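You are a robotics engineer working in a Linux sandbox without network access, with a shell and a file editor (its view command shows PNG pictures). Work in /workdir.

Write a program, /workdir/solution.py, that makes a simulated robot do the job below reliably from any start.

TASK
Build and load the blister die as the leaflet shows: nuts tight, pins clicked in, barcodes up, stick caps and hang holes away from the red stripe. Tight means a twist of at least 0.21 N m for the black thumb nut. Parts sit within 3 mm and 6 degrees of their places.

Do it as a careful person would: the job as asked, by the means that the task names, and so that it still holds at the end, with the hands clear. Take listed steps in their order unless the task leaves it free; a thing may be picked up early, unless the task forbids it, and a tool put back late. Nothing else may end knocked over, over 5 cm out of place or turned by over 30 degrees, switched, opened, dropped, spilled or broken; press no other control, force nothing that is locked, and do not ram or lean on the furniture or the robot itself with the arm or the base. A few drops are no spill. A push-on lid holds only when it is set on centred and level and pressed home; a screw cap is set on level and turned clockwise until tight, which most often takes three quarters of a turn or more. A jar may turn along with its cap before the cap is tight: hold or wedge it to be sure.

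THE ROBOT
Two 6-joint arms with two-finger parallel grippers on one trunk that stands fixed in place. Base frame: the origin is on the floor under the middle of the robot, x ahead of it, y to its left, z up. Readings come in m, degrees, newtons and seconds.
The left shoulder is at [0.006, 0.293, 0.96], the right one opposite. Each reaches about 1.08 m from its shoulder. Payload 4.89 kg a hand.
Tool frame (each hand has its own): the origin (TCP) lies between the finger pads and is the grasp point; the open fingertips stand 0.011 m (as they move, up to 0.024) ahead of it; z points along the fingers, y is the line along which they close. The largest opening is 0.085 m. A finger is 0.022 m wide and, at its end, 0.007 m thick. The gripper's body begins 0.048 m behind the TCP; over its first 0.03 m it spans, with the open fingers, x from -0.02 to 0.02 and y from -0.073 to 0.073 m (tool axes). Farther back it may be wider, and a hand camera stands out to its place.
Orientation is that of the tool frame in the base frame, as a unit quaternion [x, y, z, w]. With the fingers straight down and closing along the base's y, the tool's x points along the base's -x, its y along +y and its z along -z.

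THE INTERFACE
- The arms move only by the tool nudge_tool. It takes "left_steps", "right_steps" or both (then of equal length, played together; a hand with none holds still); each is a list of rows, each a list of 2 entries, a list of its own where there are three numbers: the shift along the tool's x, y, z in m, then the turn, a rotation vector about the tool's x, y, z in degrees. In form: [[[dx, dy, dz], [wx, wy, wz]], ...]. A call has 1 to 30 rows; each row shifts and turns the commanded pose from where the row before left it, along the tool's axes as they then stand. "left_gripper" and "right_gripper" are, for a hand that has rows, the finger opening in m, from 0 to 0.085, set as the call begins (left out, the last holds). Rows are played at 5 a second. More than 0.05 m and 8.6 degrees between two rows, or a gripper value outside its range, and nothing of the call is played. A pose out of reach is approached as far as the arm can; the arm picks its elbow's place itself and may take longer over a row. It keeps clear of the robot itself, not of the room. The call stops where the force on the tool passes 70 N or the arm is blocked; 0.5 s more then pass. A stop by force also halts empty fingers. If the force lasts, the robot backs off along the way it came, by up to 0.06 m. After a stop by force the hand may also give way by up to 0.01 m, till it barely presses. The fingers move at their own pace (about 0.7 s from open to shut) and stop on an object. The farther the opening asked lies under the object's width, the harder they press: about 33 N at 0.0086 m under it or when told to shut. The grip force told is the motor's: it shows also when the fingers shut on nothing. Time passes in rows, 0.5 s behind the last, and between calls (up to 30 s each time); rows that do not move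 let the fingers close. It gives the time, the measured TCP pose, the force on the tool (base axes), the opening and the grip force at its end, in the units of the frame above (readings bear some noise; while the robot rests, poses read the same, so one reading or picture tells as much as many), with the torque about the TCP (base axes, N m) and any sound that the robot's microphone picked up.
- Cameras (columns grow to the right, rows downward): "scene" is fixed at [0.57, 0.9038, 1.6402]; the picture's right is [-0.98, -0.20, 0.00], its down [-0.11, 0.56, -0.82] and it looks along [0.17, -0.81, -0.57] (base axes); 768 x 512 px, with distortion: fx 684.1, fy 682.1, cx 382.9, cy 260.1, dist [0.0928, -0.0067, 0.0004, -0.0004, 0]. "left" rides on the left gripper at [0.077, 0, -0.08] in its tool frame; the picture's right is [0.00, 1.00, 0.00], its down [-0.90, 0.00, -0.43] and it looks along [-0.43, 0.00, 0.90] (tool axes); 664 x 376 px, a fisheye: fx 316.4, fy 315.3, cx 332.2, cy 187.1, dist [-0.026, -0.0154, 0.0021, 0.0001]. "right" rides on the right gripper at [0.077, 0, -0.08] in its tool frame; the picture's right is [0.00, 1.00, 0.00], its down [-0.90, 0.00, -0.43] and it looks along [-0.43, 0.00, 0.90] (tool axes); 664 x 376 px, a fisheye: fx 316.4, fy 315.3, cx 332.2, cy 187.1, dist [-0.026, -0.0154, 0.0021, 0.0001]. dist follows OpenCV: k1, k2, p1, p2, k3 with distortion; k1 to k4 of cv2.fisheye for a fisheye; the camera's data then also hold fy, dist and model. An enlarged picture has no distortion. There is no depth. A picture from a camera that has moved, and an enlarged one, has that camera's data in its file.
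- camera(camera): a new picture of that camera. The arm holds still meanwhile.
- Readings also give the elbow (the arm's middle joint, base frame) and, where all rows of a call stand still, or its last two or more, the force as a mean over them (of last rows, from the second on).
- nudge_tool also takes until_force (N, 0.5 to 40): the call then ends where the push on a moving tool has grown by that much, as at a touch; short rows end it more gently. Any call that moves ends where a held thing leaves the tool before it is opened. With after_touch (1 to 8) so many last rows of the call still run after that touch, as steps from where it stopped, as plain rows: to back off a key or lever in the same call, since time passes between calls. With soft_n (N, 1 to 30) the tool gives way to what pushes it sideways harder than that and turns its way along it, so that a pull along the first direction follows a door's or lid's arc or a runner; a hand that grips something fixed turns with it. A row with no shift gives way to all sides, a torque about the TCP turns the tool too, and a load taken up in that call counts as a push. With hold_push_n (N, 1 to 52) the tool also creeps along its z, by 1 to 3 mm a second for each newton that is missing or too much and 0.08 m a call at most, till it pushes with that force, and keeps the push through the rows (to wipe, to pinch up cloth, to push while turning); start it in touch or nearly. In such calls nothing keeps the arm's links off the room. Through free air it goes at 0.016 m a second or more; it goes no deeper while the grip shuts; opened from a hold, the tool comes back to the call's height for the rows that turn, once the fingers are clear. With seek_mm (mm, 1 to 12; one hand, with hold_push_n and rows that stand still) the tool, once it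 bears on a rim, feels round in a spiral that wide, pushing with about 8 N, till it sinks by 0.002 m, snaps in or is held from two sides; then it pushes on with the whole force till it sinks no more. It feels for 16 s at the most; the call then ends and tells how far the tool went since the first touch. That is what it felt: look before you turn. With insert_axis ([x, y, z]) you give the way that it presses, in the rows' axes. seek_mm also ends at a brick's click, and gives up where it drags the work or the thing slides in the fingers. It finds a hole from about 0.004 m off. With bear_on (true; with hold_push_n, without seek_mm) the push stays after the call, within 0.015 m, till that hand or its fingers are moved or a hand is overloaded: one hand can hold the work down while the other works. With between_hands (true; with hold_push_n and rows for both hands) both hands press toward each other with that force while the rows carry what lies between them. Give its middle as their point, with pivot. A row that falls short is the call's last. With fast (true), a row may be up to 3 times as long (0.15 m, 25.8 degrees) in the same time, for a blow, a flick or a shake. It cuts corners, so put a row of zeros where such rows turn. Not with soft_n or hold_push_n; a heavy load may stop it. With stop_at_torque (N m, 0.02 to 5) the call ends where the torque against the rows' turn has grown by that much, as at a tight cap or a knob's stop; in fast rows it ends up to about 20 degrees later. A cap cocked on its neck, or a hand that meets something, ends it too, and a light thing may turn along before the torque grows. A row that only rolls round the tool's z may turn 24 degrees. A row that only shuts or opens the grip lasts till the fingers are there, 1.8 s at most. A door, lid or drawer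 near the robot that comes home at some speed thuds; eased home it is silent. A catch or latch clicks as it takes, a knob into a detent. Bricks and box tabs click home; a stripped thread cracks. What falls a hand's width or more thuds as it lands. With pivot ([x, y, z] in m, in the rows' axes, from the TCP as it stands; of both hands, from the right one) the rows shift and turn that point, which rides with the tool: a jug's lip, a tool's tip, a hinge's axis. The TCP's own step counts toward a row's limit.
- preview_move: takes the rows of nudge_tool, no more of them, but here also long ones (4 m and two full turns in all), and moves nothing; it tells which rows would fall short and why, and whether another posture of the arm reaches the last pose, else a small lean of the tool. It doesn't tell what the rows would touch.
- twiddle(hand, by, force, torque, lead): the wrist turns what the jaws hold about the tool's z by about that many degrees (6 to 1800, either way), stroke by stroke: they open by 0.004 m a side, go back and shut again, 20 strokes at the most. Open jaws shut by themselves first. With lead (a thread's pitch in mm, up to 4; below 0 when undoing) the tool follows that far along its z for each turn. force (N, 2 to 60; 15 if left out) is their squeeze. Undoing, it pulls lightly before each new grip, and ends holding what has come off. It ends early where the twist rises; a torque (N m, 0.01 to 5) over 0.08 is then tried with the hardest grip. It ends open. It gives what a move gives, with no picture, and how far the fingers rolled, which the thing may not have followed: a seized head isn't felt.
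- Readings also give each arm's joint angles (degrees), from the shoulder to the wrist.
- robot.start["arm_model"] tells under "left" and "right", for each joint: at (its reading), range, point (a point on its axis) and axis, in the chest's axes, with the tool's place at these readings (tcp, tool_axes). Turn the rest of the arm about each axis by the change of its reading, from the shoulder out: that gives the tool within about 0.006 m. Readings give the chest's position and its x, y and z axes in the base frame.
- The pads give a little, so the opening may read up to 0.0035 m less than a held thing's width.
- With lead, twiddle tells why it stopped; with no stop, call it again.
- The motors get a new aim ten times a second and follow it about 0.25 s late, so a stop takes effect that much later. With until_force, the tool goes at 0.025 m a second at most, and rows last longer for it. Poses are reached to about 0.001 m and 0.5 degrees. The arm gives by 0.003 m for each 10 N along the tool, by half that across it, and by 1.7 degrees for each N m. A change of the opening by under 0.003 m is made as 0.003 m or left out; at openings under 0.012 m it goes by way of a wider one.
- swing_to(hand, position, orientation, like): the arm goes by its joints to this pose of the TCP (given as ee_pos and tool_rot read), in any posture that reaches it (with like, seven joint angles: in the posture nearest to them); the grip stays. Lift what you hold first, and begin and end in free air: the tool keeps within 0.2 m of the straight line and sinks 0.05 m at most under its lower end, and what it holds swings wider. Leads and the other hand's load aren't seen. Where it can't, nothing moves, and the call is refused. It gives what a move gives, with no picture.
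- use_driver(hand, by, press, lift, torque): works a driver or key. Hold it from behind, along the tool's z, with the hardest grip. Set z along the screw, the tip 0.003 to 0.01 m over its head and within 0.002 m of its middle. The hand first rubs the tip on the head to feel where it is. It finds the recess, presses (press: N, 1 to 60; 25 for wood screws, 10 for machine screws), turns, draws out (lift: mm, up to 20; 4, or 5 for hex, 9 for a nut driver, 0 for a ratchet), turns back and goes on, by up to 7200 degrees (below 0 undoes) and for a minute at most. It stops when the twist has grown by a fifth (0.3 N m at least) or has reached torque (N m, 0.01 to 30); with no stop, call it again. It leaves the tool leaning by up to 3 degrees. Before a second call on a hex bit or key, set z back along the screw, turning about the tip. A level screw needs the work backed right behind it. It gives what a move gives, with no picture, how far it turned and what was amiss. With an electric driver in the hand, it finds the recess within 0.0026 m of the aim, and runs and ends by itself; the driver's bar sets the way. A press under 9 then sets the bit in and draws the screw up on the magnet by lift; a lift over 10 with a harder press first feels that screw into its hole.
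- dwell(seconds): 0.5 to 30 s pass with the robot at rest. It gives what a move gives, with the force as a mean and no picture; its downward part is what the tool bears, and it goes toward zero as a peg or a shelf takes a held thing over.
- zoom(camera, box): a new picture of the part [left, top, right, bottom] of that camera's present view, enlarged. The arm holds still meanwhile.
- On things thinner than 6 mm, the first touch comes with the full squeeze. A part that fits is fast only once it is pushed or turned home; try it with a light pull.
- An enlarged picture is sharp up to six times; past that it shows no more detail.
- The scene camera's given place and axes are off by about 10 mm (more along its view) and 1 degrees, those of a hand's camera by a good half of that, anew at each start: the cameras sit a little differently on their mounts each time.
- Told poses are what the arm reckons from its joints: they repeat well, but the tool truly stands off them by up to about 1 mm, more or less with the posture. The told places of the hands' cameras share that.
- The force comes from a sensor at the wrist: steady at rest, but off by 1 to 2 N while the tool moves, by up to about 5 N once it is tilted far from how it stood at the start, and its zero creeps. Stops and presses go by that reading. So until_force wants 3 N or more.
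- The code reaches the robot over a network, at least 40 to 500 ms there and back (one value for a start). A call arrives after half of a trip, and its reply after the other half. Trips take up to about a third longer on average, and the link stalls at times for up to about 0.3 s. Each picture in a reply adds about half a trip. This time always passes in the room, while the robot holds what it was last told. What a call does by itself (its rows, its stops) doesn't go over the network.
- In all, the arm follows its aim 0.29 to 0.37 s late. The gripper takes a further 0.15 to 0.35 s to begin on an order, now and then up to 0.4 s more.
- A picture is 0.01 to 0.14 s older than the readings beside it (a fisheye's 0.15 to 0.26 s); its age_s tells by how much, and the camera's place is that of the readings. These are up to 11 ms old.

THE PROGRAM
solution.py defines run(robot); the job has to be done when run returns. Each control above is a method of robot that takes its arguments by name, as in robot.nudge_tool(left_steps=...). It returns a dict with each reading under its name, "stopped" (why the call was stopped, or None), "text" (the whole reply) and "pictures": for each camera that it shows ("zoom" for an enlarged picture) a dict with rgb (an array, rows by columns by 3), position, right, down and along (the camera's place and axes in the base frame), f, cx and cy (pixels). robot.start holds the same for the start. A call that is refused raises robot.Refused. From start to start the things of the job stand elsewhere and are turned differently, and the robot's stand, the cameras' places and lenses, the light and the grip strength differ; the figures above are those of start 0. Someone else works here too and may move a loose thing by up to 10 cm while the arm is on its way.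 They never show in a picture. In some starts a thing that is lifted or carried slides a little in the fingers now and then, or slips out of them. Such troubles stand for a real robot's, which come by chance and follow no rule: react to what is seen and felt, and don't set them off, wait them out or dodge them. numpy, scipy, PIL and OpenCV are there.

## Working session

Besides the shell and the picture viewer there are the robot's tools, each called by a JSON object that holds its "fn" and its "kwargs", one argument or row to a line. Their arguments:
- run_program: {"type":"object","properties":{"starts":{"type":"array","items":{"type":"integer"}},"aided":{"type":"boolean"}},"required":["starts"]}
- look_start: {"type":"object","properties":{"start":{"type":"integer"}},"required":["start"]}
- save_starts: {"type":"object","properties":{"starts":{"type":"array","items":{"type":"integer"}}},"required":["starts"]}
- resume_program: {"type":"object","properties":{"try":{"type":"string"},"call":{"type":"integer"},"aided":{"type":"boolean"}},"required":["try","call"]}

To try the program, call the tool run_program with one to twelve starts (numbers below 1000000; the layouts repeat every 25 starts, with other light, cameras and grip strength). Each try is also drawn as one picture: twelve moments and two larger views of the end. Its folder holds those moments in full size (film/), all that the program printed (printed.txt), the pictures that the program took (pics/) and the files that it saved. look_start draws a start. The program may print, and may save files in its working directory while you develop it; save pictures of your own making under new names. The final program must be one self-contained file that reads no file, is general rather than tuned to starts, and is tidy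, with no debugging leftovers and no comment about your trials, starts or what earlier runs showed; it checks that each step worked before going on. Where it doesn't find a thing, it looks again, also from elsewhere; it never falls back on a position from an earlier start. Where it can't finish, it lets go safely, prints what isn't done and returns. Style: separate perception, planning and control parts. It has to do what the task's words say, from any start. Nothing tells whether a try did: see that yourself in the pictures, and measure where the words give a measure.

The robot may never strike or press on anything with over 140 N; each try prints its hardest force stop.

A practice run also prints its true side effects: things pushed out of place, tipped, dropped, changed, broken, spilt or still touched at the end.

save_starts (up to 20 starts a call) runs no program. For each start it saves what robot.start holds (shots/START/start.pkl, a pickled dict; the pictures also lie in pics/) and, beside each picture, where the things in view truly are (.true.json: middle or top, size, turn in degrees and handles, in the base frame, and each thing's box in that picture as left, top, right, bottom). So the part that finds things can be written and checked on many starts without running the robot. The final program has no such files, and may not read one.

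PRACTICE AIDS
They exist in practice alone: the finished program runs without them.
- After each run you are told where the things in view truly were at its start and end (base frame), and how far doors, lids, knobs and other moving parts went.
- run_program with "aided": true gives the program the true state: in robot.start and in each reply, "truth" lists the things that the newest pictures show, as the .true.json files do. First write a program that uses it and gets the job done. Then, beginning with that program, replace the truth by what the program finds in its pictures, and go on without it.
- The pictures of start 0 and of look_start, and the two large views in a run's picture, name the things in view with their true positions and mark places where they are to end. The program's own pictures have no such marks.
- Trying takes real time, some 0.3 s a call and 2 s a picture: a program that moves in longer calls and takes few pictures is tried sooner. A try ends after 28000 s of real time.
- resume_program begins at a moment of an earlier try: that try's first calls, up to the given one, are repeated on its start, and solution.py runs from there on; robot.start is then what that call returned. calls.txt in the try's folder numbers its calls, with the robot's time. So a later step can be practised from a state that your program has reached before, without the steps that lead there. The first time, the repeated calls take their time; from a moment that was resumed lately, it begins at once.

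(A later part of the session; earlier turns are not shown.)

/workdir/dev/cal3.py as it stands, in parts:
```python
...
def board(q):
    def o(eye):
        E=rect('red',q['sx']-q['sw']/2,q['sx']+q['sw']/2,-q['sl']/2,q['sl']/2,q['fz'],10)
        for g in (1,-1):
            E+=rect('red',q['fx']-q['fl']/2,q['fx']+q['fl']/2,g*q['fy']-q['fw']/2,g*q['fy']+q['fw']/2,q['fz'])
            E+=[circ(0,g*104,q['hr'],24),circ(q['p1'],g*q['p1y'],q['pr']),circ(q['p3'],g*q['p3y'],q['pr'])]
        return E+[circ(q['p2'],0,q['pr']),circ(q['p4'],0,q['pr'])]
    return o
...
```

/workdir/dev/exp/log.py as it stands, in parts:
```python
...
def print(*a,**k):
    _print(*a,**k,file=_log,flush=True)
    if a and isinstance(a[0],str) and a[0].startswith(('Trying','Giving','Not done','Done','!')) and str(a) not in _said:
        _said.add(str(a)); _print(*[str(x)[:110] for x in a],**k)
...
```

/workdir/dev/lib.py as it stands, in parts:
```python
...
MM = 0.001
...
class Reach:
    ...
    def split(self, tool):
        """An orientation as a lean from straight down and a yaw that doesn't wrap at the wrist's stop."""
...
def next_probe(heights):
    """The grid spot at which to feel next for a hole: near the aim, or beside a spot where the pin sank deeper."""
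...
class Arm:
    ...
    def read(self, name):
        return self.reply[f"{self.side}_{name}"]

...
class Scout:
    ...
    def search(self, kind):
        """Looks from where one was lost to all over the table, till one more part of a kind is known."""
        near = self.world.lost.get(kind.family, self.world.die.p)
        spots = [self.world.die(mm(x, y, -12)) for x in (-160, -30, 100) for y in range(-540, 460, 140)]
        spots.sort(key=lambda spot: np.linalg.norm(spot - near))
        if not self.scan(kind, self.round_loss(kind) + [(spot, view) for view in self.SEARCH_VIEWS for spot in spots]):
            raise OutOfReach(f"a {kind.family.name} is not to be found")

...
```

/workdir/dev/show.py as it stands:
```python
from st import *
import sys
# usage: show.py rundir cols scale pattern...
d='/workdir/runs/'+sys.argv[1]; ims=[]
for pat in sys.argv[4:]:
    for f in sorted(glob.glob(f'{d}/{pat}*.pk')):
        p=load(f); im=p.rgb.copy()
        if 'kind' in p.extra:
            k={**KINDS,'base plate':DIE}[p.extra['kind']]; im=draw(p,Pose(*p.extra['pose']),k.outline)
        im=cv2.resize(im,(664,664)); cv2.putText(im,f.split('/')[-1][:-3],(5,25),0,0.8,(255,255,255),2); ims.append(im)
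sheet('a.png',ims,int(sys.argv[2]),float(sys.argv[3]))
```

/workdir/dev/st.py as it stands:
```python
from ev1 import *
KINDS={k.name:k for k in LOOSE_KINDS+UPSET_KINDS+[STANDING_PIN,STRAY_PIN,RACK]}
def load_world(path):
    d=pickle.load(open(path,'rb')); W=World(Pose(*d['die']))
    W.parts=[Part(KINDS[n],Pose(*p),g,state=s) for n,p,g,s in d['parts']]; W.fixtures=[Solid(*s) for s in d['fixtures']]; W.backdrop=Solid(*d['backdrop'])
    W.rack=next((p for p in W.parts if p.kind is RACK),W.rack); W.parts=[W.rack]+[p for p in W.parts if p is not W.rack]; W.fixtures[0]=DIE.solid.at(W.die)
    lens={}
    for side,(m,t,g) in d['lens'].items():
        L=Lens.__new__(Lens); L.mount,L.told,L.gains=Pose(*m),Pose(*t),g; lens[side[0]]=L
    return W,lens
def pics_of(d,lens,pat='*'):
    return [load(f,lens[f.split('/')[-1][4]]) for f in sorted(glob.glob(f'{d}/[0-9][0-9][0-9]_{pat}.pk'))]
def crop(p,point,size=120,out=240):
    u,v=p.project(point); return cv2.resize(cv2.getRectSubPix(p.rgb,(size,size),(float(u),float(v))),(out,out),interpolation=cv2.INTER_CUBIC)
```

```bash
cd /workdir/dev; for d in 217 223 227; do echo == $d; grep -n -B6 -A6 "fell short" /workdir/runs/034_start$d/log.txt | grep -v regrip | cut -c1-230 | head -24; done; for d in 207 212; do echo == $d; grep -n -B3 -A2 "move trouble.*fell short" /workdir/runs/032_start$d/log.txt | cut -c1-230| head -14; done
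```

```text
== 217
104-    [550.9] w=35.1 g=47.7 ['the right tool went since the first touch: [-0.0022, 0.0003, -0.0013]']
105-  seek t=550.9 d=[-1.9  0.5 -0.2] r=[ 0.5 -1.5  0.3] w=35.1 g=47.7 F=[20.5  3.2  2.1]
106-  feel t=551.9 d=[-1.8  0.5 -0.2] r=[ 0.2 -1.   0.4] w=35.1 g=47.4 F=[15.3  5.6  2.4]
107-  seen 69 nest board [-1.6  1.1  0. ] 0.0 (0.99 0.85)
108-= set_board True 557.4 pic 69
109-  seen 70 thumb nut [-0.4  0.4  0. ] -0.0 (1.00 1.00)
110:  move trouble the right arm fell short of its aim [9. 2. 4.] [ 0.1  0.6 -0.6] 562.9
111:Trying again: the right arm fell short of its aim
112-recover right [-107.  231.   36.]  False
113-  seen 72 thumb nut [ 0.2 -0.2  0. ] -0.0 (1.00 1.00)
114-  seen 73 thumb nut [0.  0.1 0. ] -0.0 (1.00 1.00)
115-take thumb nut right t=572.3 pic=73 at [-98. 233.   4.] yaw 72 lean 0 w 28.0 cost 0.0+0.0 
116-  feel t=574.2 d=[ 0.2 -0.2 -0.1] r=[-0.3  0.5  0. ] w=34.5 g=0.1 F=[ 0.8 -0.2 -0.4]
117-  feel t=588.4 d=[-0.1  0.1  2.4] r=[-0.2 -0.2 -0.2] w=27.3 g=46.9 F=[0.6 0.3 0.6]
== 223
121-  draw_up True 0.0 [12, 22, 24, 25, 35, 44] z 59.0
122-= screw_on_nut True 711.6 pic 76
123:  move trouble the right arm fell short of its aim [  3.7 -11.9   0.2] [ 0.6 -0.2 -3. ] 717.9
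124:Trying again: the right arm fell short of its aim
125-recover right [ 41. 139.  83.]  False
126-  seen 78 thumb nut [-0.2 -0.2  0. ] 0.0 (1.00 1.00)
127-  seen 79 thumb nut [0.2 0.  0. ] 0.0 (0.94 1.00)
128-take thumb nut right t=731.2 pic=79 at [ 53. 139.   4.] yaw 45 lean 10 w 28.0 cost 2.5+2.1 
129-  feel t=733.5 d=[0.5 0.6 0.1] r=[ 0.1 -0.  -0.1] w=34.0 g=0.1 F=[-1.   0.  -0.1]
130-  feel t=747.0 d=[0.4 0.8 5.8] r=[ 0.1 -0.1 -0.2] w=27.6 g=43.7 F=[-0.8  0.1 -0.1]
== 227
126-  draw_up True 0.0 [3, 6, 10, 20, 23, 31, 37, 26] z 58.9
127-= screw_on_nut True 689.9 pic 71
128:  move trouble the right arm fell short of its aim [ 5.3 -8.5  1.2] [-0.1 -0.1 -1.9] 693.8
129:Trying again: the right arm fell short of its aim
130-recover right [-103.  140.   74.]  False
131-  seen 73 thumb nut [ 0.1 -0.4  0. ] -0.0 (1.00 1.00)
132-  seen 74 thumb nut [-0.1 -0.   0. ] -0.0 (0.98 1.00)
133-take thumb nut right t=705.7 pic=74 at [-95. 145.   4.] yaw 78 lean 0 w 28.0 cost 0.0+0.3 
134-  feel t=707.9 d=[ 0.8 -0.4 -0. ] r=[-0.3  0.1  0. ] w=34.3 g=0.1 F=[-0.5  0.3 -0.1]
135-  feel t=720.5 d=[-0.9 -0.3  2.5] r=[-0.4  0.2  0.1] w=26.8 g=37.4 F=[-0.2  0.   0.4]
== 207
113-  draw_up True 0.01 [36, 43] z 58.8
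114-= screw_on_nut True 803.9 pic 69
115-  seen 70 thumb nut [-0.4 -0.7  0. ] 0.0 (1.00 1.00)
116:  move trouble the right arm fell short of its aim [10.1 -1.3  0. ] [ 0.1  0.  -1.6] 809.9
117-Trying again: the right arm fell short of its aim
118-recover right [-154.  184.   65.]  False
== 212
288-  regrip 27.2 42.7 z 58.5
289-  draw_up True -0.01 [19, 25, 30, 30, 37] z 58.4
290-= screw_on_nut True 1700.0 pic 185
291:  move trouble the right arm fell short of its aim [ -3.4 -17.1  -2.9] [ 1.6 -0.1 -2.1] 1707.5
292-Trying again: the right arm fell short of its aim
293-recover right [185. 238.  77.]  False
```

```bash
cd /workdir/dev; grep "seen.*\(riser\|board\|standing\|card\|stick\)" /workdir/runs/034_start217/log.txt | cut -c1-90 | tail -42; grep -B8 -A14 "card doesn't go" /workdir/runs/034_start217/log.txt | cut -c1-170; sed -n 96,108p /workdir/runs/034_start217/log.txt | cut -c1-200
```

```text
  seen 56 riser bar [0.1 0.2 0. ] 0.0 (0.99 0.79)
  seen 58 riser bar [-0.8  0.4  0. ] 0.2 (0.97 0.93)
  seen 59 riser bar [-1.   0.2  0. ] -0.6 (0.97 1.00)
  seen 60 riser bar [0.2 0.1 0. ] -0.0 (0.98 0.94)
  seen 62 riser bar [-0.8 -0.1  0. ] 0.2 (0.98 0.92)
  seen 63 nest board [ 1.  -0.3  0. ] 0.0 (0.99 0.88)
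  seen 64 nest board [-0.1 -0.   0. ] -0.0 (1.00 0.87)
  seen 66 nest board [-0.2 -0.2  0. ] -0.2 (1.00 0.89)
  seen 67 nest board [-0.2  0.2  0. ] 0.0 (1.00 0.87)
  seen 69 nest board [-1.6  1.1  0. ] 0.0 (0.99 0.85)
  seen 78 standing guide pin [-0.4  0.8  0. ] 0.0 (0.95 1.00)
  seen 79 standing guide pin [-0.3  0.2  0. ] 0.0 (0.97 1.00)
  seen 81 standing guide pin [-1.1  1.5  0. ] 0.0 (1.00 1.00)
  seen 82 standing guide pin [-0.2  0.1  0. ] 0.0 (1.00 1.00)
  seen 83 standing guide pin [0.2 0.3 0. ] 0.0 (1.00 1.00)
  seen 85 standing guide pin [-1.2  1.3  0. ] 0.0 (1.00 1.00)
  seen 86 standing guide pin [-0.9  0.9  0. ] 0.0 (0.97 1.00)
  seen 87 standing guide pin [ 0.1 -0.   0. ] 0.0 (1.00 1.00)
  seen 89 standing guide pin [-1.   0.8  0. ] 0.0 (0.84 1.00)
  seen 90 standing guide pin [-0.2  1.4  0. ] 0.0 (0.97 1.00)
  seen 91 standing guide pin [ 0.2 -0.1  0. ] 0.0 (1.00 1.00)
  seen 93 standing guide pin [-0.5  1.7  0. ] 0.0 (0.79 1.00)
  seen 94 standing guide pin [-0.8  0.9  0. ] 0.0 (0.95 1.00)
  seen 95 standing guide pin [-0.2 -0.1  0. ] 0.0 (1.00 1.00)
  seen 97 standing guide pin [-1.1  1.5  0. ] 0.0 (0.87 1.00)
  seen 98 standing guide pin [-0.4  1.8  0. ] 0.0 (0.97 1.00)
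  seen 99 standing guide pin [-0.  -0.4  0. ] 0.0 (1.00 1.00)
  seen 101 standing guide pin [-1.3  1.3  0. ] 0.0 (0.97 1.00)
  seen 110 glue stick [ 0.1 -0.1  0. ] -0.1 (0.81 1.00)
  seen 111 glue stick [0.  0.3 0. ] -0.1 (0.78 1.00)
  seen 113 glue stick [ 2.3 -0.2  0. ] 0.1 (0.86 1.00)
  seen 114 glue stick [-0.3 -0.   0. ] -0.3 (0.89 1.00)
  seen 115 glue stick [ 0.3 -0.1  0. ] 0.0 (0.76 1.00)
  seen 117 glue stick [3.2 0.3 0. ] 0.6 (0.87 1.00)
  seen 118 card [0.2 0.  0. ] 0.0 (1.00 1.00)
  seen 119 card [-0.1 -0.1  0. ] -0.0 (1.00 1.00)
  seen 123 card [0.5 0.1 0. ] 0.0 (1.00 1.00)
  seen 124 card [-0.3 -0.   0. ] 0.0 (1.00 1.00)
  seen 126 card [-0.6  0.5  0. ] -0.1 (1.00 1.00)
  seen 127 card [0.7 0.5 0. ] -0.0 (1.00 1.00)
  seen 128 card [-0.1 -0.   0. ] 0.0 (1.00 1.00)
  seen 130 card [-0.2  0.8  0. ] -0.2 (1.00 1.00)
  seen 117 glue stick [3.2 0.3 0. ] 0.6 (0.87 1.00)
= load_stick True 1265.2 pic 117
  seen 118 card [0.2 0.  0. ] 0.0 (1.00 1.00)
  seen 119 card [-0.1 -0.1  0. ] -0.0 (1.00 1.00)
take card right t=1274.1 pic=119 at [  69. -233.    7.] yaw 1 lean 0 w 58.0 cost 0.0+0.1 
  feel t=1276.3 d=[-0.3 -0.  -0.2] r=[ 0.2  0.2 -0.3] w=64.1 g=0.1 F=[0.8 1.1 0.7]
  shut w=58.0 g=12.4
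  feel t=1290.1 d=[-0.2  0.1  6.7] r=[0.1 0.1 0.1] w=58.0 g=12.8 F=[ 0.8  1.2 -0.2]
Trying again: a card doesn't go into its nest
recover right [ -0. -36.  62.] load True
lay down at [  70. -233.    7.]
  ! load slid 121 card [-0.1  0.1 -0.7] [ 0.  -2.5 -0. ]
  feel t=1303.4 d=[ 0.5 -0.1 -0.7] r=[ 0.  -0.1  0.3] w=58.0 g=13.1 F=[ 1.8  1.4 -0.1]
  seen 123 card [0.5 0.1 0. ] 0.0 (1.00 1.00)
  seen 124 card [-0.3 -0.   0. ] 0.0 (1.00 1.00)
take card right t=1316.5 pic=124 at [  83. -328.    7.] yaw 3 lean 0 w 58.0 cost 0.0+0.1 
  feel t=1318.4 d=[ 0.3 -0.3  0.1] r=[ 0.   0.  -0.2] w=64.1 g=0.0 F=[0.1 1.5 0.2]
  shut w=58.0 g=12.3
  feel t=1332.7 d=[ 0.3 -0.1  0.7] r=[-0.3  0.3 -0.1] w=58.0 g=12.7 F=[-0.4  1.5  1.9]
  seen 126 card [-0.6  0.5  0. ] -0.1 (1.00 1.00)
= load_card True 1336.7 pic 126
  seen 127 card [0.7 0.5 0. ] -0.0 (1.00 1.00)
  seen 128 card [-0.1 -0.   0. ] 0.0 (1.00 1.00)
lay down at [-175.  350.   -2.]
  feel t=496.6 d=[-0.2  0.2  0.2] r=[ 0.1 -0.   0. ] w=34.8 g=47.9 F=[-0.1 -0.6 -0.2]
  seen 66 nest board [-0.2 -0.2  0. ] -0.2 (1.00 0.89)
  seen 67 nest board [-0.2  0.2  0. ] 0.0 (1.00 0.87)
take nest board right t=514.6 pic=67 at [-175.  350.   -2.] yaw -30 lean 0 w 35.6 cost 0.0+0.4 
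  feel t=516.8 d=[-0.6 -0.   0.2] r=[-0.4 -0.  -0.3] w=41.5 g=0.0 F=[ 0.3  0.1 -0.4]
  shut w=34.8 g=47.9
  feel t=532.0 d=[ 0.1  0.  16.6] r=[-0.3 -0.3  0.5] w=35.7 g=48.2 F=[ 1.8 -0.1 -3.1]
    [550.9] w=35.1 g=47.7 ['the right tool went since the first touch: [-0.0022, 0.0003, -0.0013]']
  seek t=550.9 d=[-1.9  0.5 -0.2] r=[ 0.5 -1.5  0.3] w=35.1 g=47.7 F=[20.5  3.2  2.1]
  feel t=551.9 d=[-1.8  0.5 -0.2] r=[ 0.2 -1.   0.4] w=35.1 g=47.4 F=[15.3  5.6  2.4]
  seen 69 nest board [-1.6  1.1  0. ] 0.0 (0.99 0.85)
= set_board True 557.4 pic 69
```

```bash
cd /workdir/dev; grep -B8 -A14 "stick doesn't go" /workdir/runs/034_start227/log.txt | cut -c1-150; for d in 230 237; do echo == $d; grep -B18 -A12 "find its hole in the board" /workdir/runs/034_start$d/log.txt | cut -c1-130; done; grep -h "seen.*nest board" /workdir/runs/03[1-4]*/log.txt | awk 'NR%3==0' | cut -c1-70 | tr '\n' ';'
```

```text
= load_stick True 1337.9 pic 119
  seen 120 glue stick [-0.5 -0.2  0. ] 0.0 (0.88 1.00)
  seen 121 glue stick [-0.3 -0.3  0. ] -0.1 (0.77 1.00)
take glue stick right t=1347.6 pic=121 at [ -10. -464.    0.] yaw -62 lean 0 w 24.0 cost 0.0+0.2 
  feel t=1349.8 d=[-0.1 -0.2 -0.7] r=[-0.  -0.3 -0.2] w=29.9 g=0.1 F=[-0.2 -0.3  0.5]
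  shut w=24.0 g=21.6
  ! load slid 122 glue stick [-5.4  0.   0. ] [0. 0. 0.]
  feel t=1365.3 d=[ 0.   0.4 12. ] r=[-0.1 -0.1  0.3] w=24.0 g=22.4 F=[ 0.  -0.3  0.6]
Trying again: a glue stick doesn't go into its nest
recover right [ 6. 36. 73.] load True
lay down at [ -10. -464.    0.]
  feel t=1381.2 d=[ 0.5 -0.3  5.2] r=[-0.5 -0.1  0.1] w=24.0 g=22.5 F=[0.3 0.4 1.4]
  seen 125 glue stick [6.4 0.9 0. ] 0.3 (0.86 1.00)
  seen 126 glue stick [-0.  -0.3  0. ] -0.1 (0.81 1.00)
take glue stick right t=1399.8 pic=126 at [  -6. -470.    0.] yaw -62 lean 10 w 24.0 cost 0.5+0.2 
  feel t=1402.0 d=[ 0.1 -0.7  0. ] r=[-0.2  0.2 -0.4] w=30.4 g=0.0 F=[-0.1 -0.3  0. ]
  shut w=24.0 g=19.0
  feel t=1418.2 d=[ 0.3 -0.4  0.1] r=[ 0.3  0.1 -0.3] w=24.0 g=18.7 F=[0.1 0.  0. ]
  seen 128 glue stick [2.6 0.2 0. ] -0.4 (0.86 1.00)
= load_stick True 1422.3 pic 128
  seen 129 card [ 0.1 -0.6  0. ] 0.0 (1.00 1.00)
  seen 130 card [ 0.2 -0.1  0. ] 0.1 (1.00 1.00)
take card right t=1431.3 pic=130 at [  86. -187.    7.] yaw 10 lean 0 w 58.0 cost 0.0+0.1 
== 230
  seen 88 standing guide pin [0.8 0.8 0. ] 0.0 (0.97 1.00)
  seen 89 standing guide pin [-0.4  0.   0. ] 0.0 (0.95 1.00)
take standing guide pin right t=1083.9 pic=89 at [-155.  -16.    0.] yaw 0 lean 0 w 11.8 cost 0.0+1.0 
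  feel t=1086.5 d=[-0.2  1.   0. ] r=[ 0.1 -0.2  0.1] w=17.7 g=0.0 F=[ 0.   0.1 -0.6]
  shut w=12.1 g=37.6
  feel t=1101.4 d=[-0.5  0.2  8. ] r=[ 0.2  0.2 -0.3] w=12.1 g=38.0 F=[ 0.2 -0.8 -0.2]
  feel t=1109.3 d=[0.1 0.6 7.3] r=[-0.  -0.3 -0.3] w=12.1 g=37.2 F=[ 1.1 -0.6 -0.2]
  feel t=1117.2 d=[0.1 1.6 7.3] r=[ 0.1 -0.5 -0.3] w=12.1 g=37.9 F=[ 1.2  1.7 -0.1]
  feel t=1124.9 d=[-0.5 -0.3  7.8] r=[-0.  -0.1  0.2] w=12.1 g=37.8 F=[-0.7 -0.5  0.5]
  feel t=1132.6 d=[ 0.4 -1.   7.8] r=[-0.  -0.2  0.2] w=12.1 g=38.1 F=[ 0.9 -0.7 -0.7]
  feel t=1140.3 d=[0.4 0.3 7.7] r=[-0.2  0.5 -0.3] w=12.1 g=37.8 F=[ 0.1 -0.4  0.4]
  feel t=1148.1 d=[0.3 0.4 7.5] r=[-0.  -0.2  0.2] w=12.1 g=37.7 F=[ 0.  -0.2 -1.1]
  feel t=1155.9 d=[ 0.4 -0.5  7.7] r=[ 0.2  0.1 -0.3] w=12.1 g=38.2 F=[ 0.5 -0.4 -0.4]
  feel t=1163.7 d=[0.1 0.2 7.4] r=[0.3 0.2 0.3] w=12.1 g=37.9 F=[ 0.5 -0.5 -0.1]
  feel t=1171.3 d=[-0.5 -0.9  7.5] r=[-0.1  0.3 -0.2] w=12.1 g=37.7 F=[ 0.2 -0.5 -1. ]
  feel t=1179.2 d=[ 0.1 -0.5  7.4] r=[-0.3 -0.2 -0.2] w=12.1 g=38.0 F=[ 0.1 -0.2 -0.4]
  feel t=1187.1 d=[ 0.  -0.1  7.3] r=[ 0.   0.2 -0.2] w=12.1 g=37.8 F=[-0.6 -1.  -0.8]
  feel t=1194.8 d=[ 0.5 -0.1  7.5] r=[0.  0.3 0.4] w=12.1 g=37.9 F=[-0.3 -0.7 -0.1]
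Trying again: a guide pin doesn't find its hole in the board
recover right [46. -3. 69.] load True
lay down at [-154.  -16.    0.]
  feel t=1210.8 d=[ 0.1  0.3 -0.2] r=[0.1 0.1 0.2] w=12.1 g=37.7 F=[-0.5 -0.4 -0.7]
  seen 93 standing guide pin [0.4 0.6 0. ] 0.0 (0.95 1.00)
  seen 94 standing guide pin [-0.1  0.1  0. ] 0.0 (0.98 1.00)
take standing guide pin right t=1230.7 pic=94 at [-155.   56.    0.] yaw 0 lean 0 w 11.8 cost 0.0+1.0 
  feel t=1233.3 d=[ 0.   0.7 -0.1] r=[ 0.2  0.1 -0.3] w=17.2 g=0.1 F=[ 0.3 -0.3 -0.2]
  shut w=11.6 g=37.7
  feel t=1248.3 d=[-0.3  0.7  6. ] r=[-0.1  0.  -0.3] w=11.6 g=37.6 F=[ 0.6 -0.4 -0.7]
    [1257.1] w=11.6 g=38.2 ['heard: snap']
  push held 5.0[-1 1 9] 3.7[-2 -2 7] 2.0[-2 2 8] 0.2[-1 -2 10] 0.2[2 2 -2] 0.2 True
  seen 96 standing guide pin [-0.7  0.6  0. ] 0.0 (1.00 1.00)
== 237
  seen 103 standing guide pin [-0.  1.  0.] 0.0 (0.95 1.00)
  seen 104 standing guide pin [-0.2  0.1  0. ] 0.0 (1.00 1.00)
take standing guide pin right t=1047.4 pic=104 at [-156.   55.    0.] yaw 0 lean 0 w 11.8 cost 0.0+1.0 
  feel t=1049.4 d=[-0.4 -0.2  0.2] r=[0.1 0.  0.2] w=17.5 g=0.1 F=[ 0.1 -0.1  0. ]
  shut w=11.9 g=43.1
  feel t=1061.6 d=[0.4 0.1 8.3] r=[-0.3  0.3  0.2] w=11.9 g=44.0 F=[-0.1 -0.9 -0.8]
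  feel t=1068.1 d=[-0.4 -0.4  7.9] r=[0.2 0.1 0.2] w=11.9 g=43.7 F=[ 0.1  0.2 -0.2]
  feel t=1074.4 d=[0.6 0.  8.1] r=[ 0.2  0.1 -0.3] w=11.9 g=44.0 F=[-0.1 -0.2 -0.3]
  feel t=1080.6 d=[ 0.4 -0.5  7.9] r=[0.2 0.1 0.3] w=11.9 g=44.0 F=[-0.4 -0.2  0.1]
  feel t=1086.9 d=[-0.6  0.1  7.9] r=[-0.  -0.3  0.3] w=11.9 g=43.5 F=[ 0.  -0.2 -0.3]
  feel t=1093.2 d=[0.3 0.6 7.7] r=[0.2 0.1 0.3] w=11.9 g=43.1 F=[-0.3 -0.1  0.5]
  feel t=1099.6 d=[0.1 0.4 7.8] r=[ 0.2  0.1 -0.3] w=11.9 g=43.6 F=[-0.4 -0.1  0. ]
  feel t=1106.0 d=[0.4 0.7 7.6] r=[-0.6 -0.2 -0.3] w=11.9 g=43.9 F=[-0.8  0.3 -0.1]
  feel t=1112.4 d=[0.2 0.1 7.8] r=[-0.5 -0.2 -0.3] w=11.9 g=44.1 F=[-0.3  0.1 -0.3]
  feel t=1118.8 d=[-0.6  0.2  7.7] r=[ 0.2  0.1 -0.3] w=11.9 g=44.0 F=[-0.2 -0.2 -0.8]
  feel t=1125.2 d=[0.1 0.  7.5] r=[ 0.1 -0.3  0.2] w=11.9 g=44.3 F=[-0.7  0.1  0.6]
  feel t=1131.6 d=[-0.1 -0.4  7.4] r=[-0.3 -0.1  0.2] w=11.9 g=44.3 F=[ 0.  -0.1 -0.5]
  feel t=1138.0 d=[-0.6  0.2  7.5] r=[ 0.2 -0.2  0.2] w=11.9 g=43.9 F=[-0.5  0.4  0.8]
Trying again: a guide pin doesn't find its hole in the board
recover right [-47. -75.  69.] load True
lay down at [-156.   55.    0.]
  ! load slid 106 standing guide pin [-0.5  0.  -0.1] [0.  6.1 0. ]
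  feel t=1151.7 d=[-0.4  0.3 -0.2] r=[-0.  -0.3 -0.2] w=11.9 g=43.8 F=[-0.5  0.1 -0.5]
  seen 108 standing guide pin [-0.   1.5  0. ] 0.0 (0.95 1.00)
  seen 109 standing guide pin [ 0.2 -0.2  0. ] 0.0 (1.00 1.00)
take standing guide pin right t=1167.5 pic=109 at [-156.   19.    0.] yaw 0 lean 0 w 11.8 cost 0.0+1.0 
  feel t=1169.5 d=[-0.3 -0.2 -0.3] r=[0.2 0.  0. ] w=17.5 g=0.0 F=[-0.1 -0.2  0. ]
  shut w=11.9 g=43.8
  feel t=1181.5 d=[ 0.2 -0.4  6.6] r=[-0.1  0.2  0. ] w=11.9 g=44.0 F=[-0.1 -0.1 -1.3]
    [1193.5] w=11.6 g=44.4 ['heard: snap']
  push held 5.6[-2 -1 10] 4.7[-2 -0 9] 3.9[0 1 10] 3.0[0 -1 12] 1.4[1 -1 10] -0.4[0 1 13] -0.4[3 -1 0] -0.4 True
  seen 68 nest board [ 1.1 -0.3  0. ] -0.2 (1.00 0.90);  seen 60 nest board [-0.3  1.1  0. ] 0.2 (1.00 0.96);  seen 78 nest board [0.5 0.2 0. ] -0.4 (1.00 0.90);  seen 69 nest board [-0.3  0.4  0. ] -0.0 (1.00 0.96);  seen 66 nest board [-0.6 -0.7  0. ] -0.3 (1.00 0.95);  seen 83 nest board [-0.3  1.3  0. ] -0.0 (1.00 0.99);  seen 87 nest board [-0.2  0.2  0. ] -0.0 (1.00 0.82);  seen 99 nest board [-0.  -0.2  0. ] -0.0 (1.00 0.88);  seen 75 nest board [0.8 0.9 0. ] -0.0 (0.99 0.89);  seen 92 nest board [-0.2 -0.   0. ] -0.0 (1.00 0.90);  seen 97 nest board [0.1 0.1 0. ] -0.0 (0.95 0.83);  seen 82 nest board [ 0.7 -1.   0. ] 0.5 (0.99 0.89);  seen 56 nest board [0.9 0.6 0. ] -0.2 (1.00 0.90);  seen 68 nest board [0.7 0.  0. ] -0.1 (1.00 0.89);  seen 72 nest board [-0.4 -0.   0. ] -0.0 (1.00 0.87);  seen 72 nest board [-0.1 -0.1  0. ] -0.0 (1.00 0.87);  seen 77 nest board [0.1 0.6 0. ] 0.1 (0.96 0.82);  seen 163 nest board [-0.4  0.4  0. ] -0.1 (0.96 0.85);  seen 76 nest board [ 0.1 -0.3  0. ] -0.0 (0.95 0.91);  seen 63 nest board [-0.5  0.9  0. ] -0.3 (0.96 0.89);  seen 66 nest board [0.1 0.4 0. ] -0.0 (0.95 0.96);  seen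 66 nest board [-0.4 -0.7  0. ] 0.2 (0.97 0.90);  seen 66 nest board [ 0.9 -0.6  0. ] -0.2 (1.00 0.88);  seen 179 nest board [-0.1  0.9  0. ] 0.0 (1.00 0.89);  seen 67 nest board [0.  0.4 0. ] 0.1 (1.00 0.89);  seen 96 nest board [ 0.3 -0.6  0. ] -0.3 (1.00 1.00);  seen 75 nest board [ 1.3 -1.1  0. ] -0.2 (1.00 1.00);  seen 66 nest board [0.1 0.3 0. ] -0.0 (1.00 0.90);  seen 70 nest board [0.1 0.1 0. ] -0.0 (0.99 0.87);  seen 64 nest board [-0.1 -0.   0. ] -0.0 (1.00 0.87);  seen 69 nest board [-1.6  1.1  0. ] 0.0 (0.99 0.85);  seen 72 nest board [ 1.5 -1.   0. ] -0.3 (0.99 0.88);  seen 67 nest board [0.1 0.2 0. ] 0.0 (1.00 0.90);  seen 71 nest board [ 0.3 -0.1  0. ] 0.0 (1.00 0.87);  seen 66 nest board [-0.4  0.2  0. ] -0.0 (1.00 0.89);  seen 68 nest board [ 0.3 -0.1  0. ] -0.0 (1.00 0.87);  seen 73 nest board [-0.9  0.4  0. ] 0.3 (0.96 0.84);  seen 82 nest board [0.4 0.5 0. ] 0.0 (0.95 0.84);  seen 84 nest board [-0.9  0.1  0. ] 0.1 (0.96 0.87);
```

```bash
cd /workdir/dev; cat > t26.py <<'EOF'
import re,glob,numpy as np
np.set_printoptions(precision=1,suppress=True)
def v(s): return np.array([float(x) for x in s.split()])
for d in sorted(glob.glob('/workdir/runs/03[1-4]_*')):
    try: L=open(d+'/log.txt').read()
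    except: continue
    steps=re.split(r'\n(?== )',L); board=None; pins=[]; probes=[]; cards=[]
    parts=L.split('\n'); cur=[]
    for l in parts:
        if l.startswith('= '):
            name=l.split()[1]; seen=[x for x in cur if x.startswith('  seen')]
            if name=='set_board' and seen: m=re.search(r'\[(.*)\] (\S+)',seen[-1]); board=(v(m[1])[:2],m[2])
            if name=='click_in_pin' and seen:
                pins.append(v(re.search(r'\[(.*)\]',seen[-1])[1])[:2])
                n=0; 
                for x in cur:
                    if x.startswith('  feel') and 'w=1' in x and float(re.search(r'g=(\S+)',x)[1])>10 and v(re.search(r'd=\[(.*?)\]',x)[1])[2]>3: n+=1
                probes.append(n)
            if name=='load_card' and seen: cards.append(v(re.search(r'\[(.*)\]',seen[-1])[1])[:2])
            cur=[]
        else: cur.append(l)
    if board and pins: print(d[-12:],board[0],board[1],'pins',np.mean(pins,0),probes,'cards',np.array(cards).tolist())
EOF
python t26.py; python show.py 034_start237 3 0.6 104 105 106 109 110 111
```

```text
031_start105 [-0.2 -0.5] -0.0 pins [-0.1 -0.4] [1, 1, 1, 1, 1, 1] cards [[0.7, -0.8], [-0.2, -0.5]]
031_start108 [-0.2 -0. ] 0.2 pins [0.2 0.4] [1, 1, 1, 1, 2, 2] cards [[-0.3, 0.2], [-0.6, 0.5]]
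031_start110 [0. 0.] -0.1 pins [ 0.3 -0.2] [1, 1, 1, 8, 2, 1] cards [[0.2, -0.1], [-0.0, 0.1]]
031_start111 [-0.3 -0.6] 0.4 pins [-0.2 -0.5] [1, 1, 8, 1, 1, 1] cards [[0.6, -0.6], [0.1, -0.7]]
031_start114 [-0.2  0.6] -0.0 pins [0.1 0.8] [1, 1, 1, 1, 1, 1] cards [[-1.1, 0.8], [-0.1, 1.1]]
031_start118 [-0.1 -0.4] 0.1 pins [ 0.  -0.3] [1, 3, 1, 1, 1, 1] cards [[-0.0, -0.1], [-1.2, 0.1]]
031_start120 [0.5 2.1] -0.5 pins [0.3 0.5] [49] cards []
031_start121 [0.1 0.1] -0.0 pins [0.1 0.3] [1, 1, 1, 1, 1, 1] cards [[-0.4, 0.1], [0.1, -0.2]]
031_start122 [0.1 0.3] 0.1 pins [0.  0.7] [1, 1, 1, 1, 1, 8] cards [[-0.4, -0.0], [-0.1, 0.0]]
031_start124 [ 0.2 -1. ] 0.0 pins [ 0.4 -0.7] [1, 1, 1, 3, 2, 1] cards [[-0.7, -0.6], [0.1, -1.2]]
032_start200 [0.  0.5] 0.0 pins [0.5 0.4] [1, 1, 9, 1, 1, 1] cards [[0.1, 0.1], [-0.1, 0.2]]
032_start201 [0.1 0.6] 0.1 pins [0.3 0.7] [1, 1, 1, 1, 1, 1] cards [[-0.1, 1.4], [-0.3, 0.6]]
032_start202 [-0.4  0.4] -0.1 pins [0.3 0.4] [1, 1, 1, 6, 5, 0] cards []
032_start203 [ 0.1 -0.3] -0.0 pins [0.1 0. ] [1, 1, 1, 1, 1, 1] cards [[-0.7, 0.3], [0.8, -0.4]]
032_start204 [-0.5  0.9] -0.3 pins [-0.5  1.1] [1, 1, 1, 2, 1, 1] cards [[-0.3, 0.7], [-1.2, 0.9]]
032_start206 [0.1 0.4] -0.0 pins [0.2 0.4] [2, 1, 1, 7, 1, 1] cards [[-0.3, 0.4], [0.5, 0.2]]
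032_start207 [-0.4 -0.7] 0.2 pins [-0.4 -0.6] [1, 2, 1, 6, 2, 1] cards [[0.3, -0.3], [-0.8, -0.4]]
032_start209 [-0.2 -0.2] -0.3 pins [-0.6  0. ] [2, 2, 1, 1, 6, 1] cards [[-0.4, -0.7], [-0.8, 0.1]]
032_start212 [0.1 0.4] 0.2 pins [-10.5  -0.9] [7] cards []
032_start220 [-0.4 -0.4] -0.1 pins [-0.2 -0.2] [3, 1, 1, 1, 1, 1] cards [[-0.2, -1.1], [0.0, -0.8]]
034_start213 [0.2 0.7] -0.1 pins [0.2 0.9] [1, 1, 1, 1, 1, 1] cards []
034_start215 [ 0.4 -0.1] 0.1 pins [ 0.4 -0.4] [1, 1, 1, 1, 1, 1] cards [[-0.7, -1.3], [-0.1, -1.2]]
034_start216 [-0.4  0.4] -0.3 pins [-0.2  0.3] [1, 1, 1, 1, 2, 1] cards []
034_start217 [-1.6  1.1] 0.0 pins [-1.   1.3] [2, 6, 1, 1, 2, 1] cards [[-0.6, 0.5], [-0.2, 0.8]]
034_start219 [ 0.1 -0.3] 0.0 pins [ 0.3 -0.1] [1, 1, 1, 1, 1, 1] cards [[1.1, -0.7], [0.1, -0.4]]
034_start223 [ 0.4 -0.6] -0.1 pins [ 0.4 -0.3] [1, 3, 1, 1, 1, 1] cards [[0.6, -0.3], [-0.9, -0.2]]
034_start227 [0.4 0.4] 0.0 pins [0.7 0.3] [1, 3, 1, 6, 1, 8] cards [[0.1, 0.8], [-0.5, 0.3]]
034_start230 [-0.9  0.4] 0.3 pins [-0.5  0.6] [1, 1, 14, 1, 1, 2] cards [[-0.5, -0.4], [0.3, -0.2]]
034_start235 [0.4 0.5] 0.0 pins [0.5 0.5] [2, 1, 1, 1, 1, 1] cards [[-0.1, 0.5], [0.4, 0.0]]
034_start237 [-0.9  0.1] 0.1 pins [-0.2  0.5] [1, 1, 1, 14, 1, 1] cards [[-0.4, -0.1], [-0.1, 0.7]]
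```

View /workdir/out/a.png

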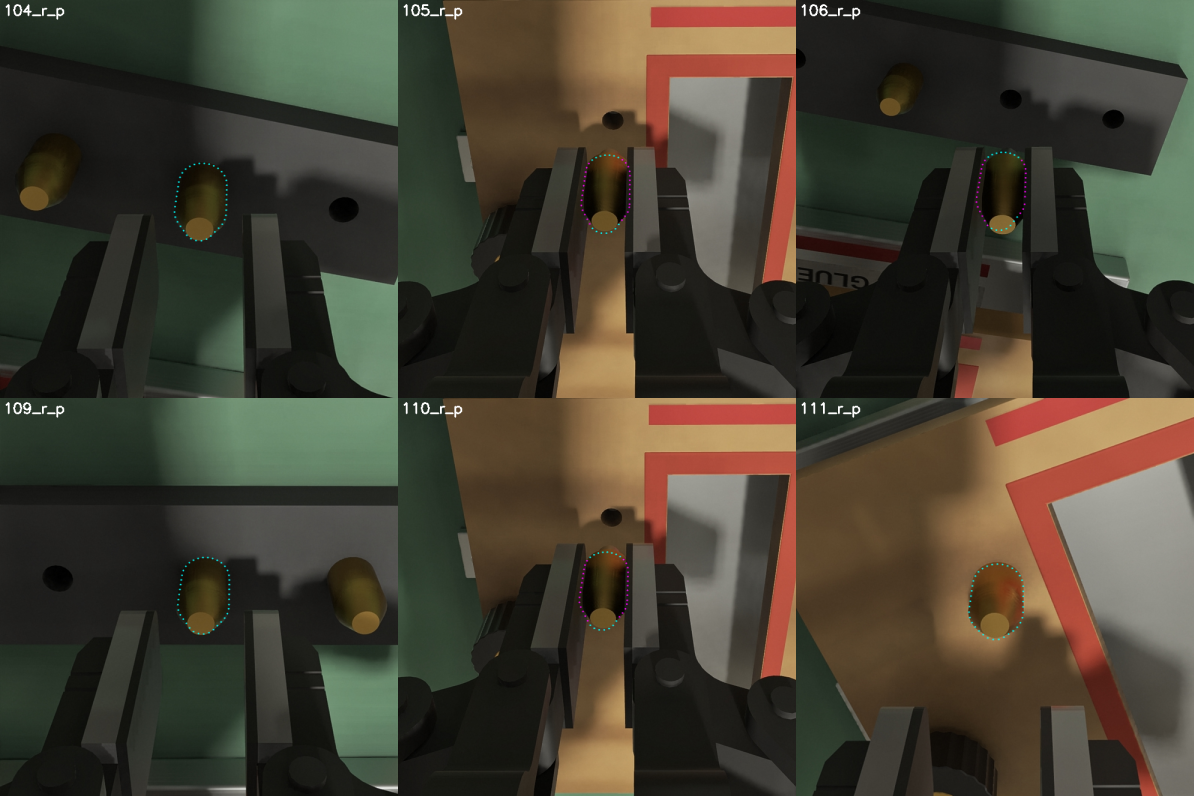

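```bash
cd /workdir/dev; grep -c next_probe /workdir/runs/032_start200/solution.py /workdir/runs/031_start110/solution.py; cat > t27.py <<'EOF'
from lib import *
import re,glob
def v(s): return np.array([float(x) for x in s.split()])
first=[]
for d in sorted(glob.glob('/workdir/runs/03[24]_*')):
    if 'next_probe' not in open(d+'/solution.py').read(): continue
    cur=None
    for l in open(d+'/log.txt'):
        if l.startswith('take standing'): cur={}; shut=False
        elif cur is not None and l.startswith('  shut'): shut=True
        elif cur is not None and shut and l.startswith('  feel'):
            cur[next_probe(cur)]=v(re.search(r'd=\[(.*?)\]',l)[1])[2]*MM
        elif cur is not None and (l.startswith(('  push','Trying','='))):
            if len(cur)>1: print(d[-3:],' '.join(f'{k[0]},{k[1]}:{h*1000:.1f}' for k,h in cur.items()))
            elif cur: first.append(round(cur[0,0]*1000,1))
            cur=None
print(np.unique(first,return_counts=True))
EOF
python t27.py
```

```text
/workdir/runs/032_start200/solution.py:2
/workdir/runs/031_start110/solution.py:0
200 0,0:7.2 -1,0:7.8 1,0:7.5 0,-1:7.5 0,1:7.6 -1,-1:7.4 -1,1:7.4 1,-1:7.6 1,1:5.9
202 0,0:8.1 -1,0:7.5 -1,-1:7.8 -1,1:7.9 1,0:7.4 1,-1:7.0
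202 0,0:7.7 -1,0:7.6 1,0:7.9 0,-1:7.7 0,1:6.5
204 0,0:8.0 -1,0:6.1
206 0,0:7.5 -1,0:6.0
206 0,0:7.6 -1,0:7.6 1,0:7.9 0,-1:7.9 0,1:7.6 -1,-1:8.0 -1,1:6.3
207 0,0:8.0 -1,0:6.5
207 0,0:7.4 -1,0:7.9 1,0:8.2 0,-1:8.2 0,1:8.2 -1,-1:6.9
207 0,0:7.8 -1,0:6.2
209 0,0:8.3 -1,0:7.0
209 0,0:7.3 -1,0:7.2
209 0,0:8.8 -1,0:8.7 1,0:7.8 1,-1:8.0 1,1:7.8 0,1:7.2
220 0,0:7.5 -1,0:7.7 1,0:6.3
216 0,0:8.3 -1,0:6.9
217 0,0:8.1 -1,0:6.5
217 0,0:7.9 -1,0:7.5 1,0:7.9 0,-1:8.0 -1,-1:7.9 -1,1:6.5
217 0,0:7.9 -1,0:6.5
223 0,0:7.6 -1,0:7.6 1,0:6.7
227 0,0:8.5 -1,0:8.1 1,0:6.5
227 0,0:7.3 -1,0:7.9 1,0:7.9 0,-1:8.4 0,1:7.9 -1,-1:6.6
227 0,0:7.9 -1,0:7.9 1,0:7.2 1,-1:8.1 1,1:7.7 2,0:7.3 2,-1:7.7 2,1:6.7
230 0,0:8.0 -1,0:7.3 -1,-1:7.3 0,-1:7.8 -1,1:7.8 -2,0:7.7 1,0:7.5 1,-1:7.7 1,1:7.4 0,1:7.5 -2,-1:7.4 -1,-2:7.3 0,-2:7.5
230 0,0:8.0 -1,0:7.2
235 0,0:7.8 -1,0:5.6
237 0,0:8.3 -1,0:7.9 1,0:8.1 0,-1:7.9 0,1:7.9 -1,-1:7.7 -1,1:7.8 1,-1:7.6 2,-1:7.8 1,1:7.7 1,-2:7.5 0,-2:7.4 -1,-2:7.5
(array([5.4, 5.5, 5.6, 5.7, 5.8, 5.9, 6. , 6.1, 6.2, 6.3, 6.4, 6.5, 6.6,
       6.7, 6.8, 6.9, 7. , 7.1, 7.2]), array([ 2,  2,  4,  2,  3,  4,  8,  5,  5, 11,  7,  9,  5,  8,  1,  6,  3,
        3,  2]))
```

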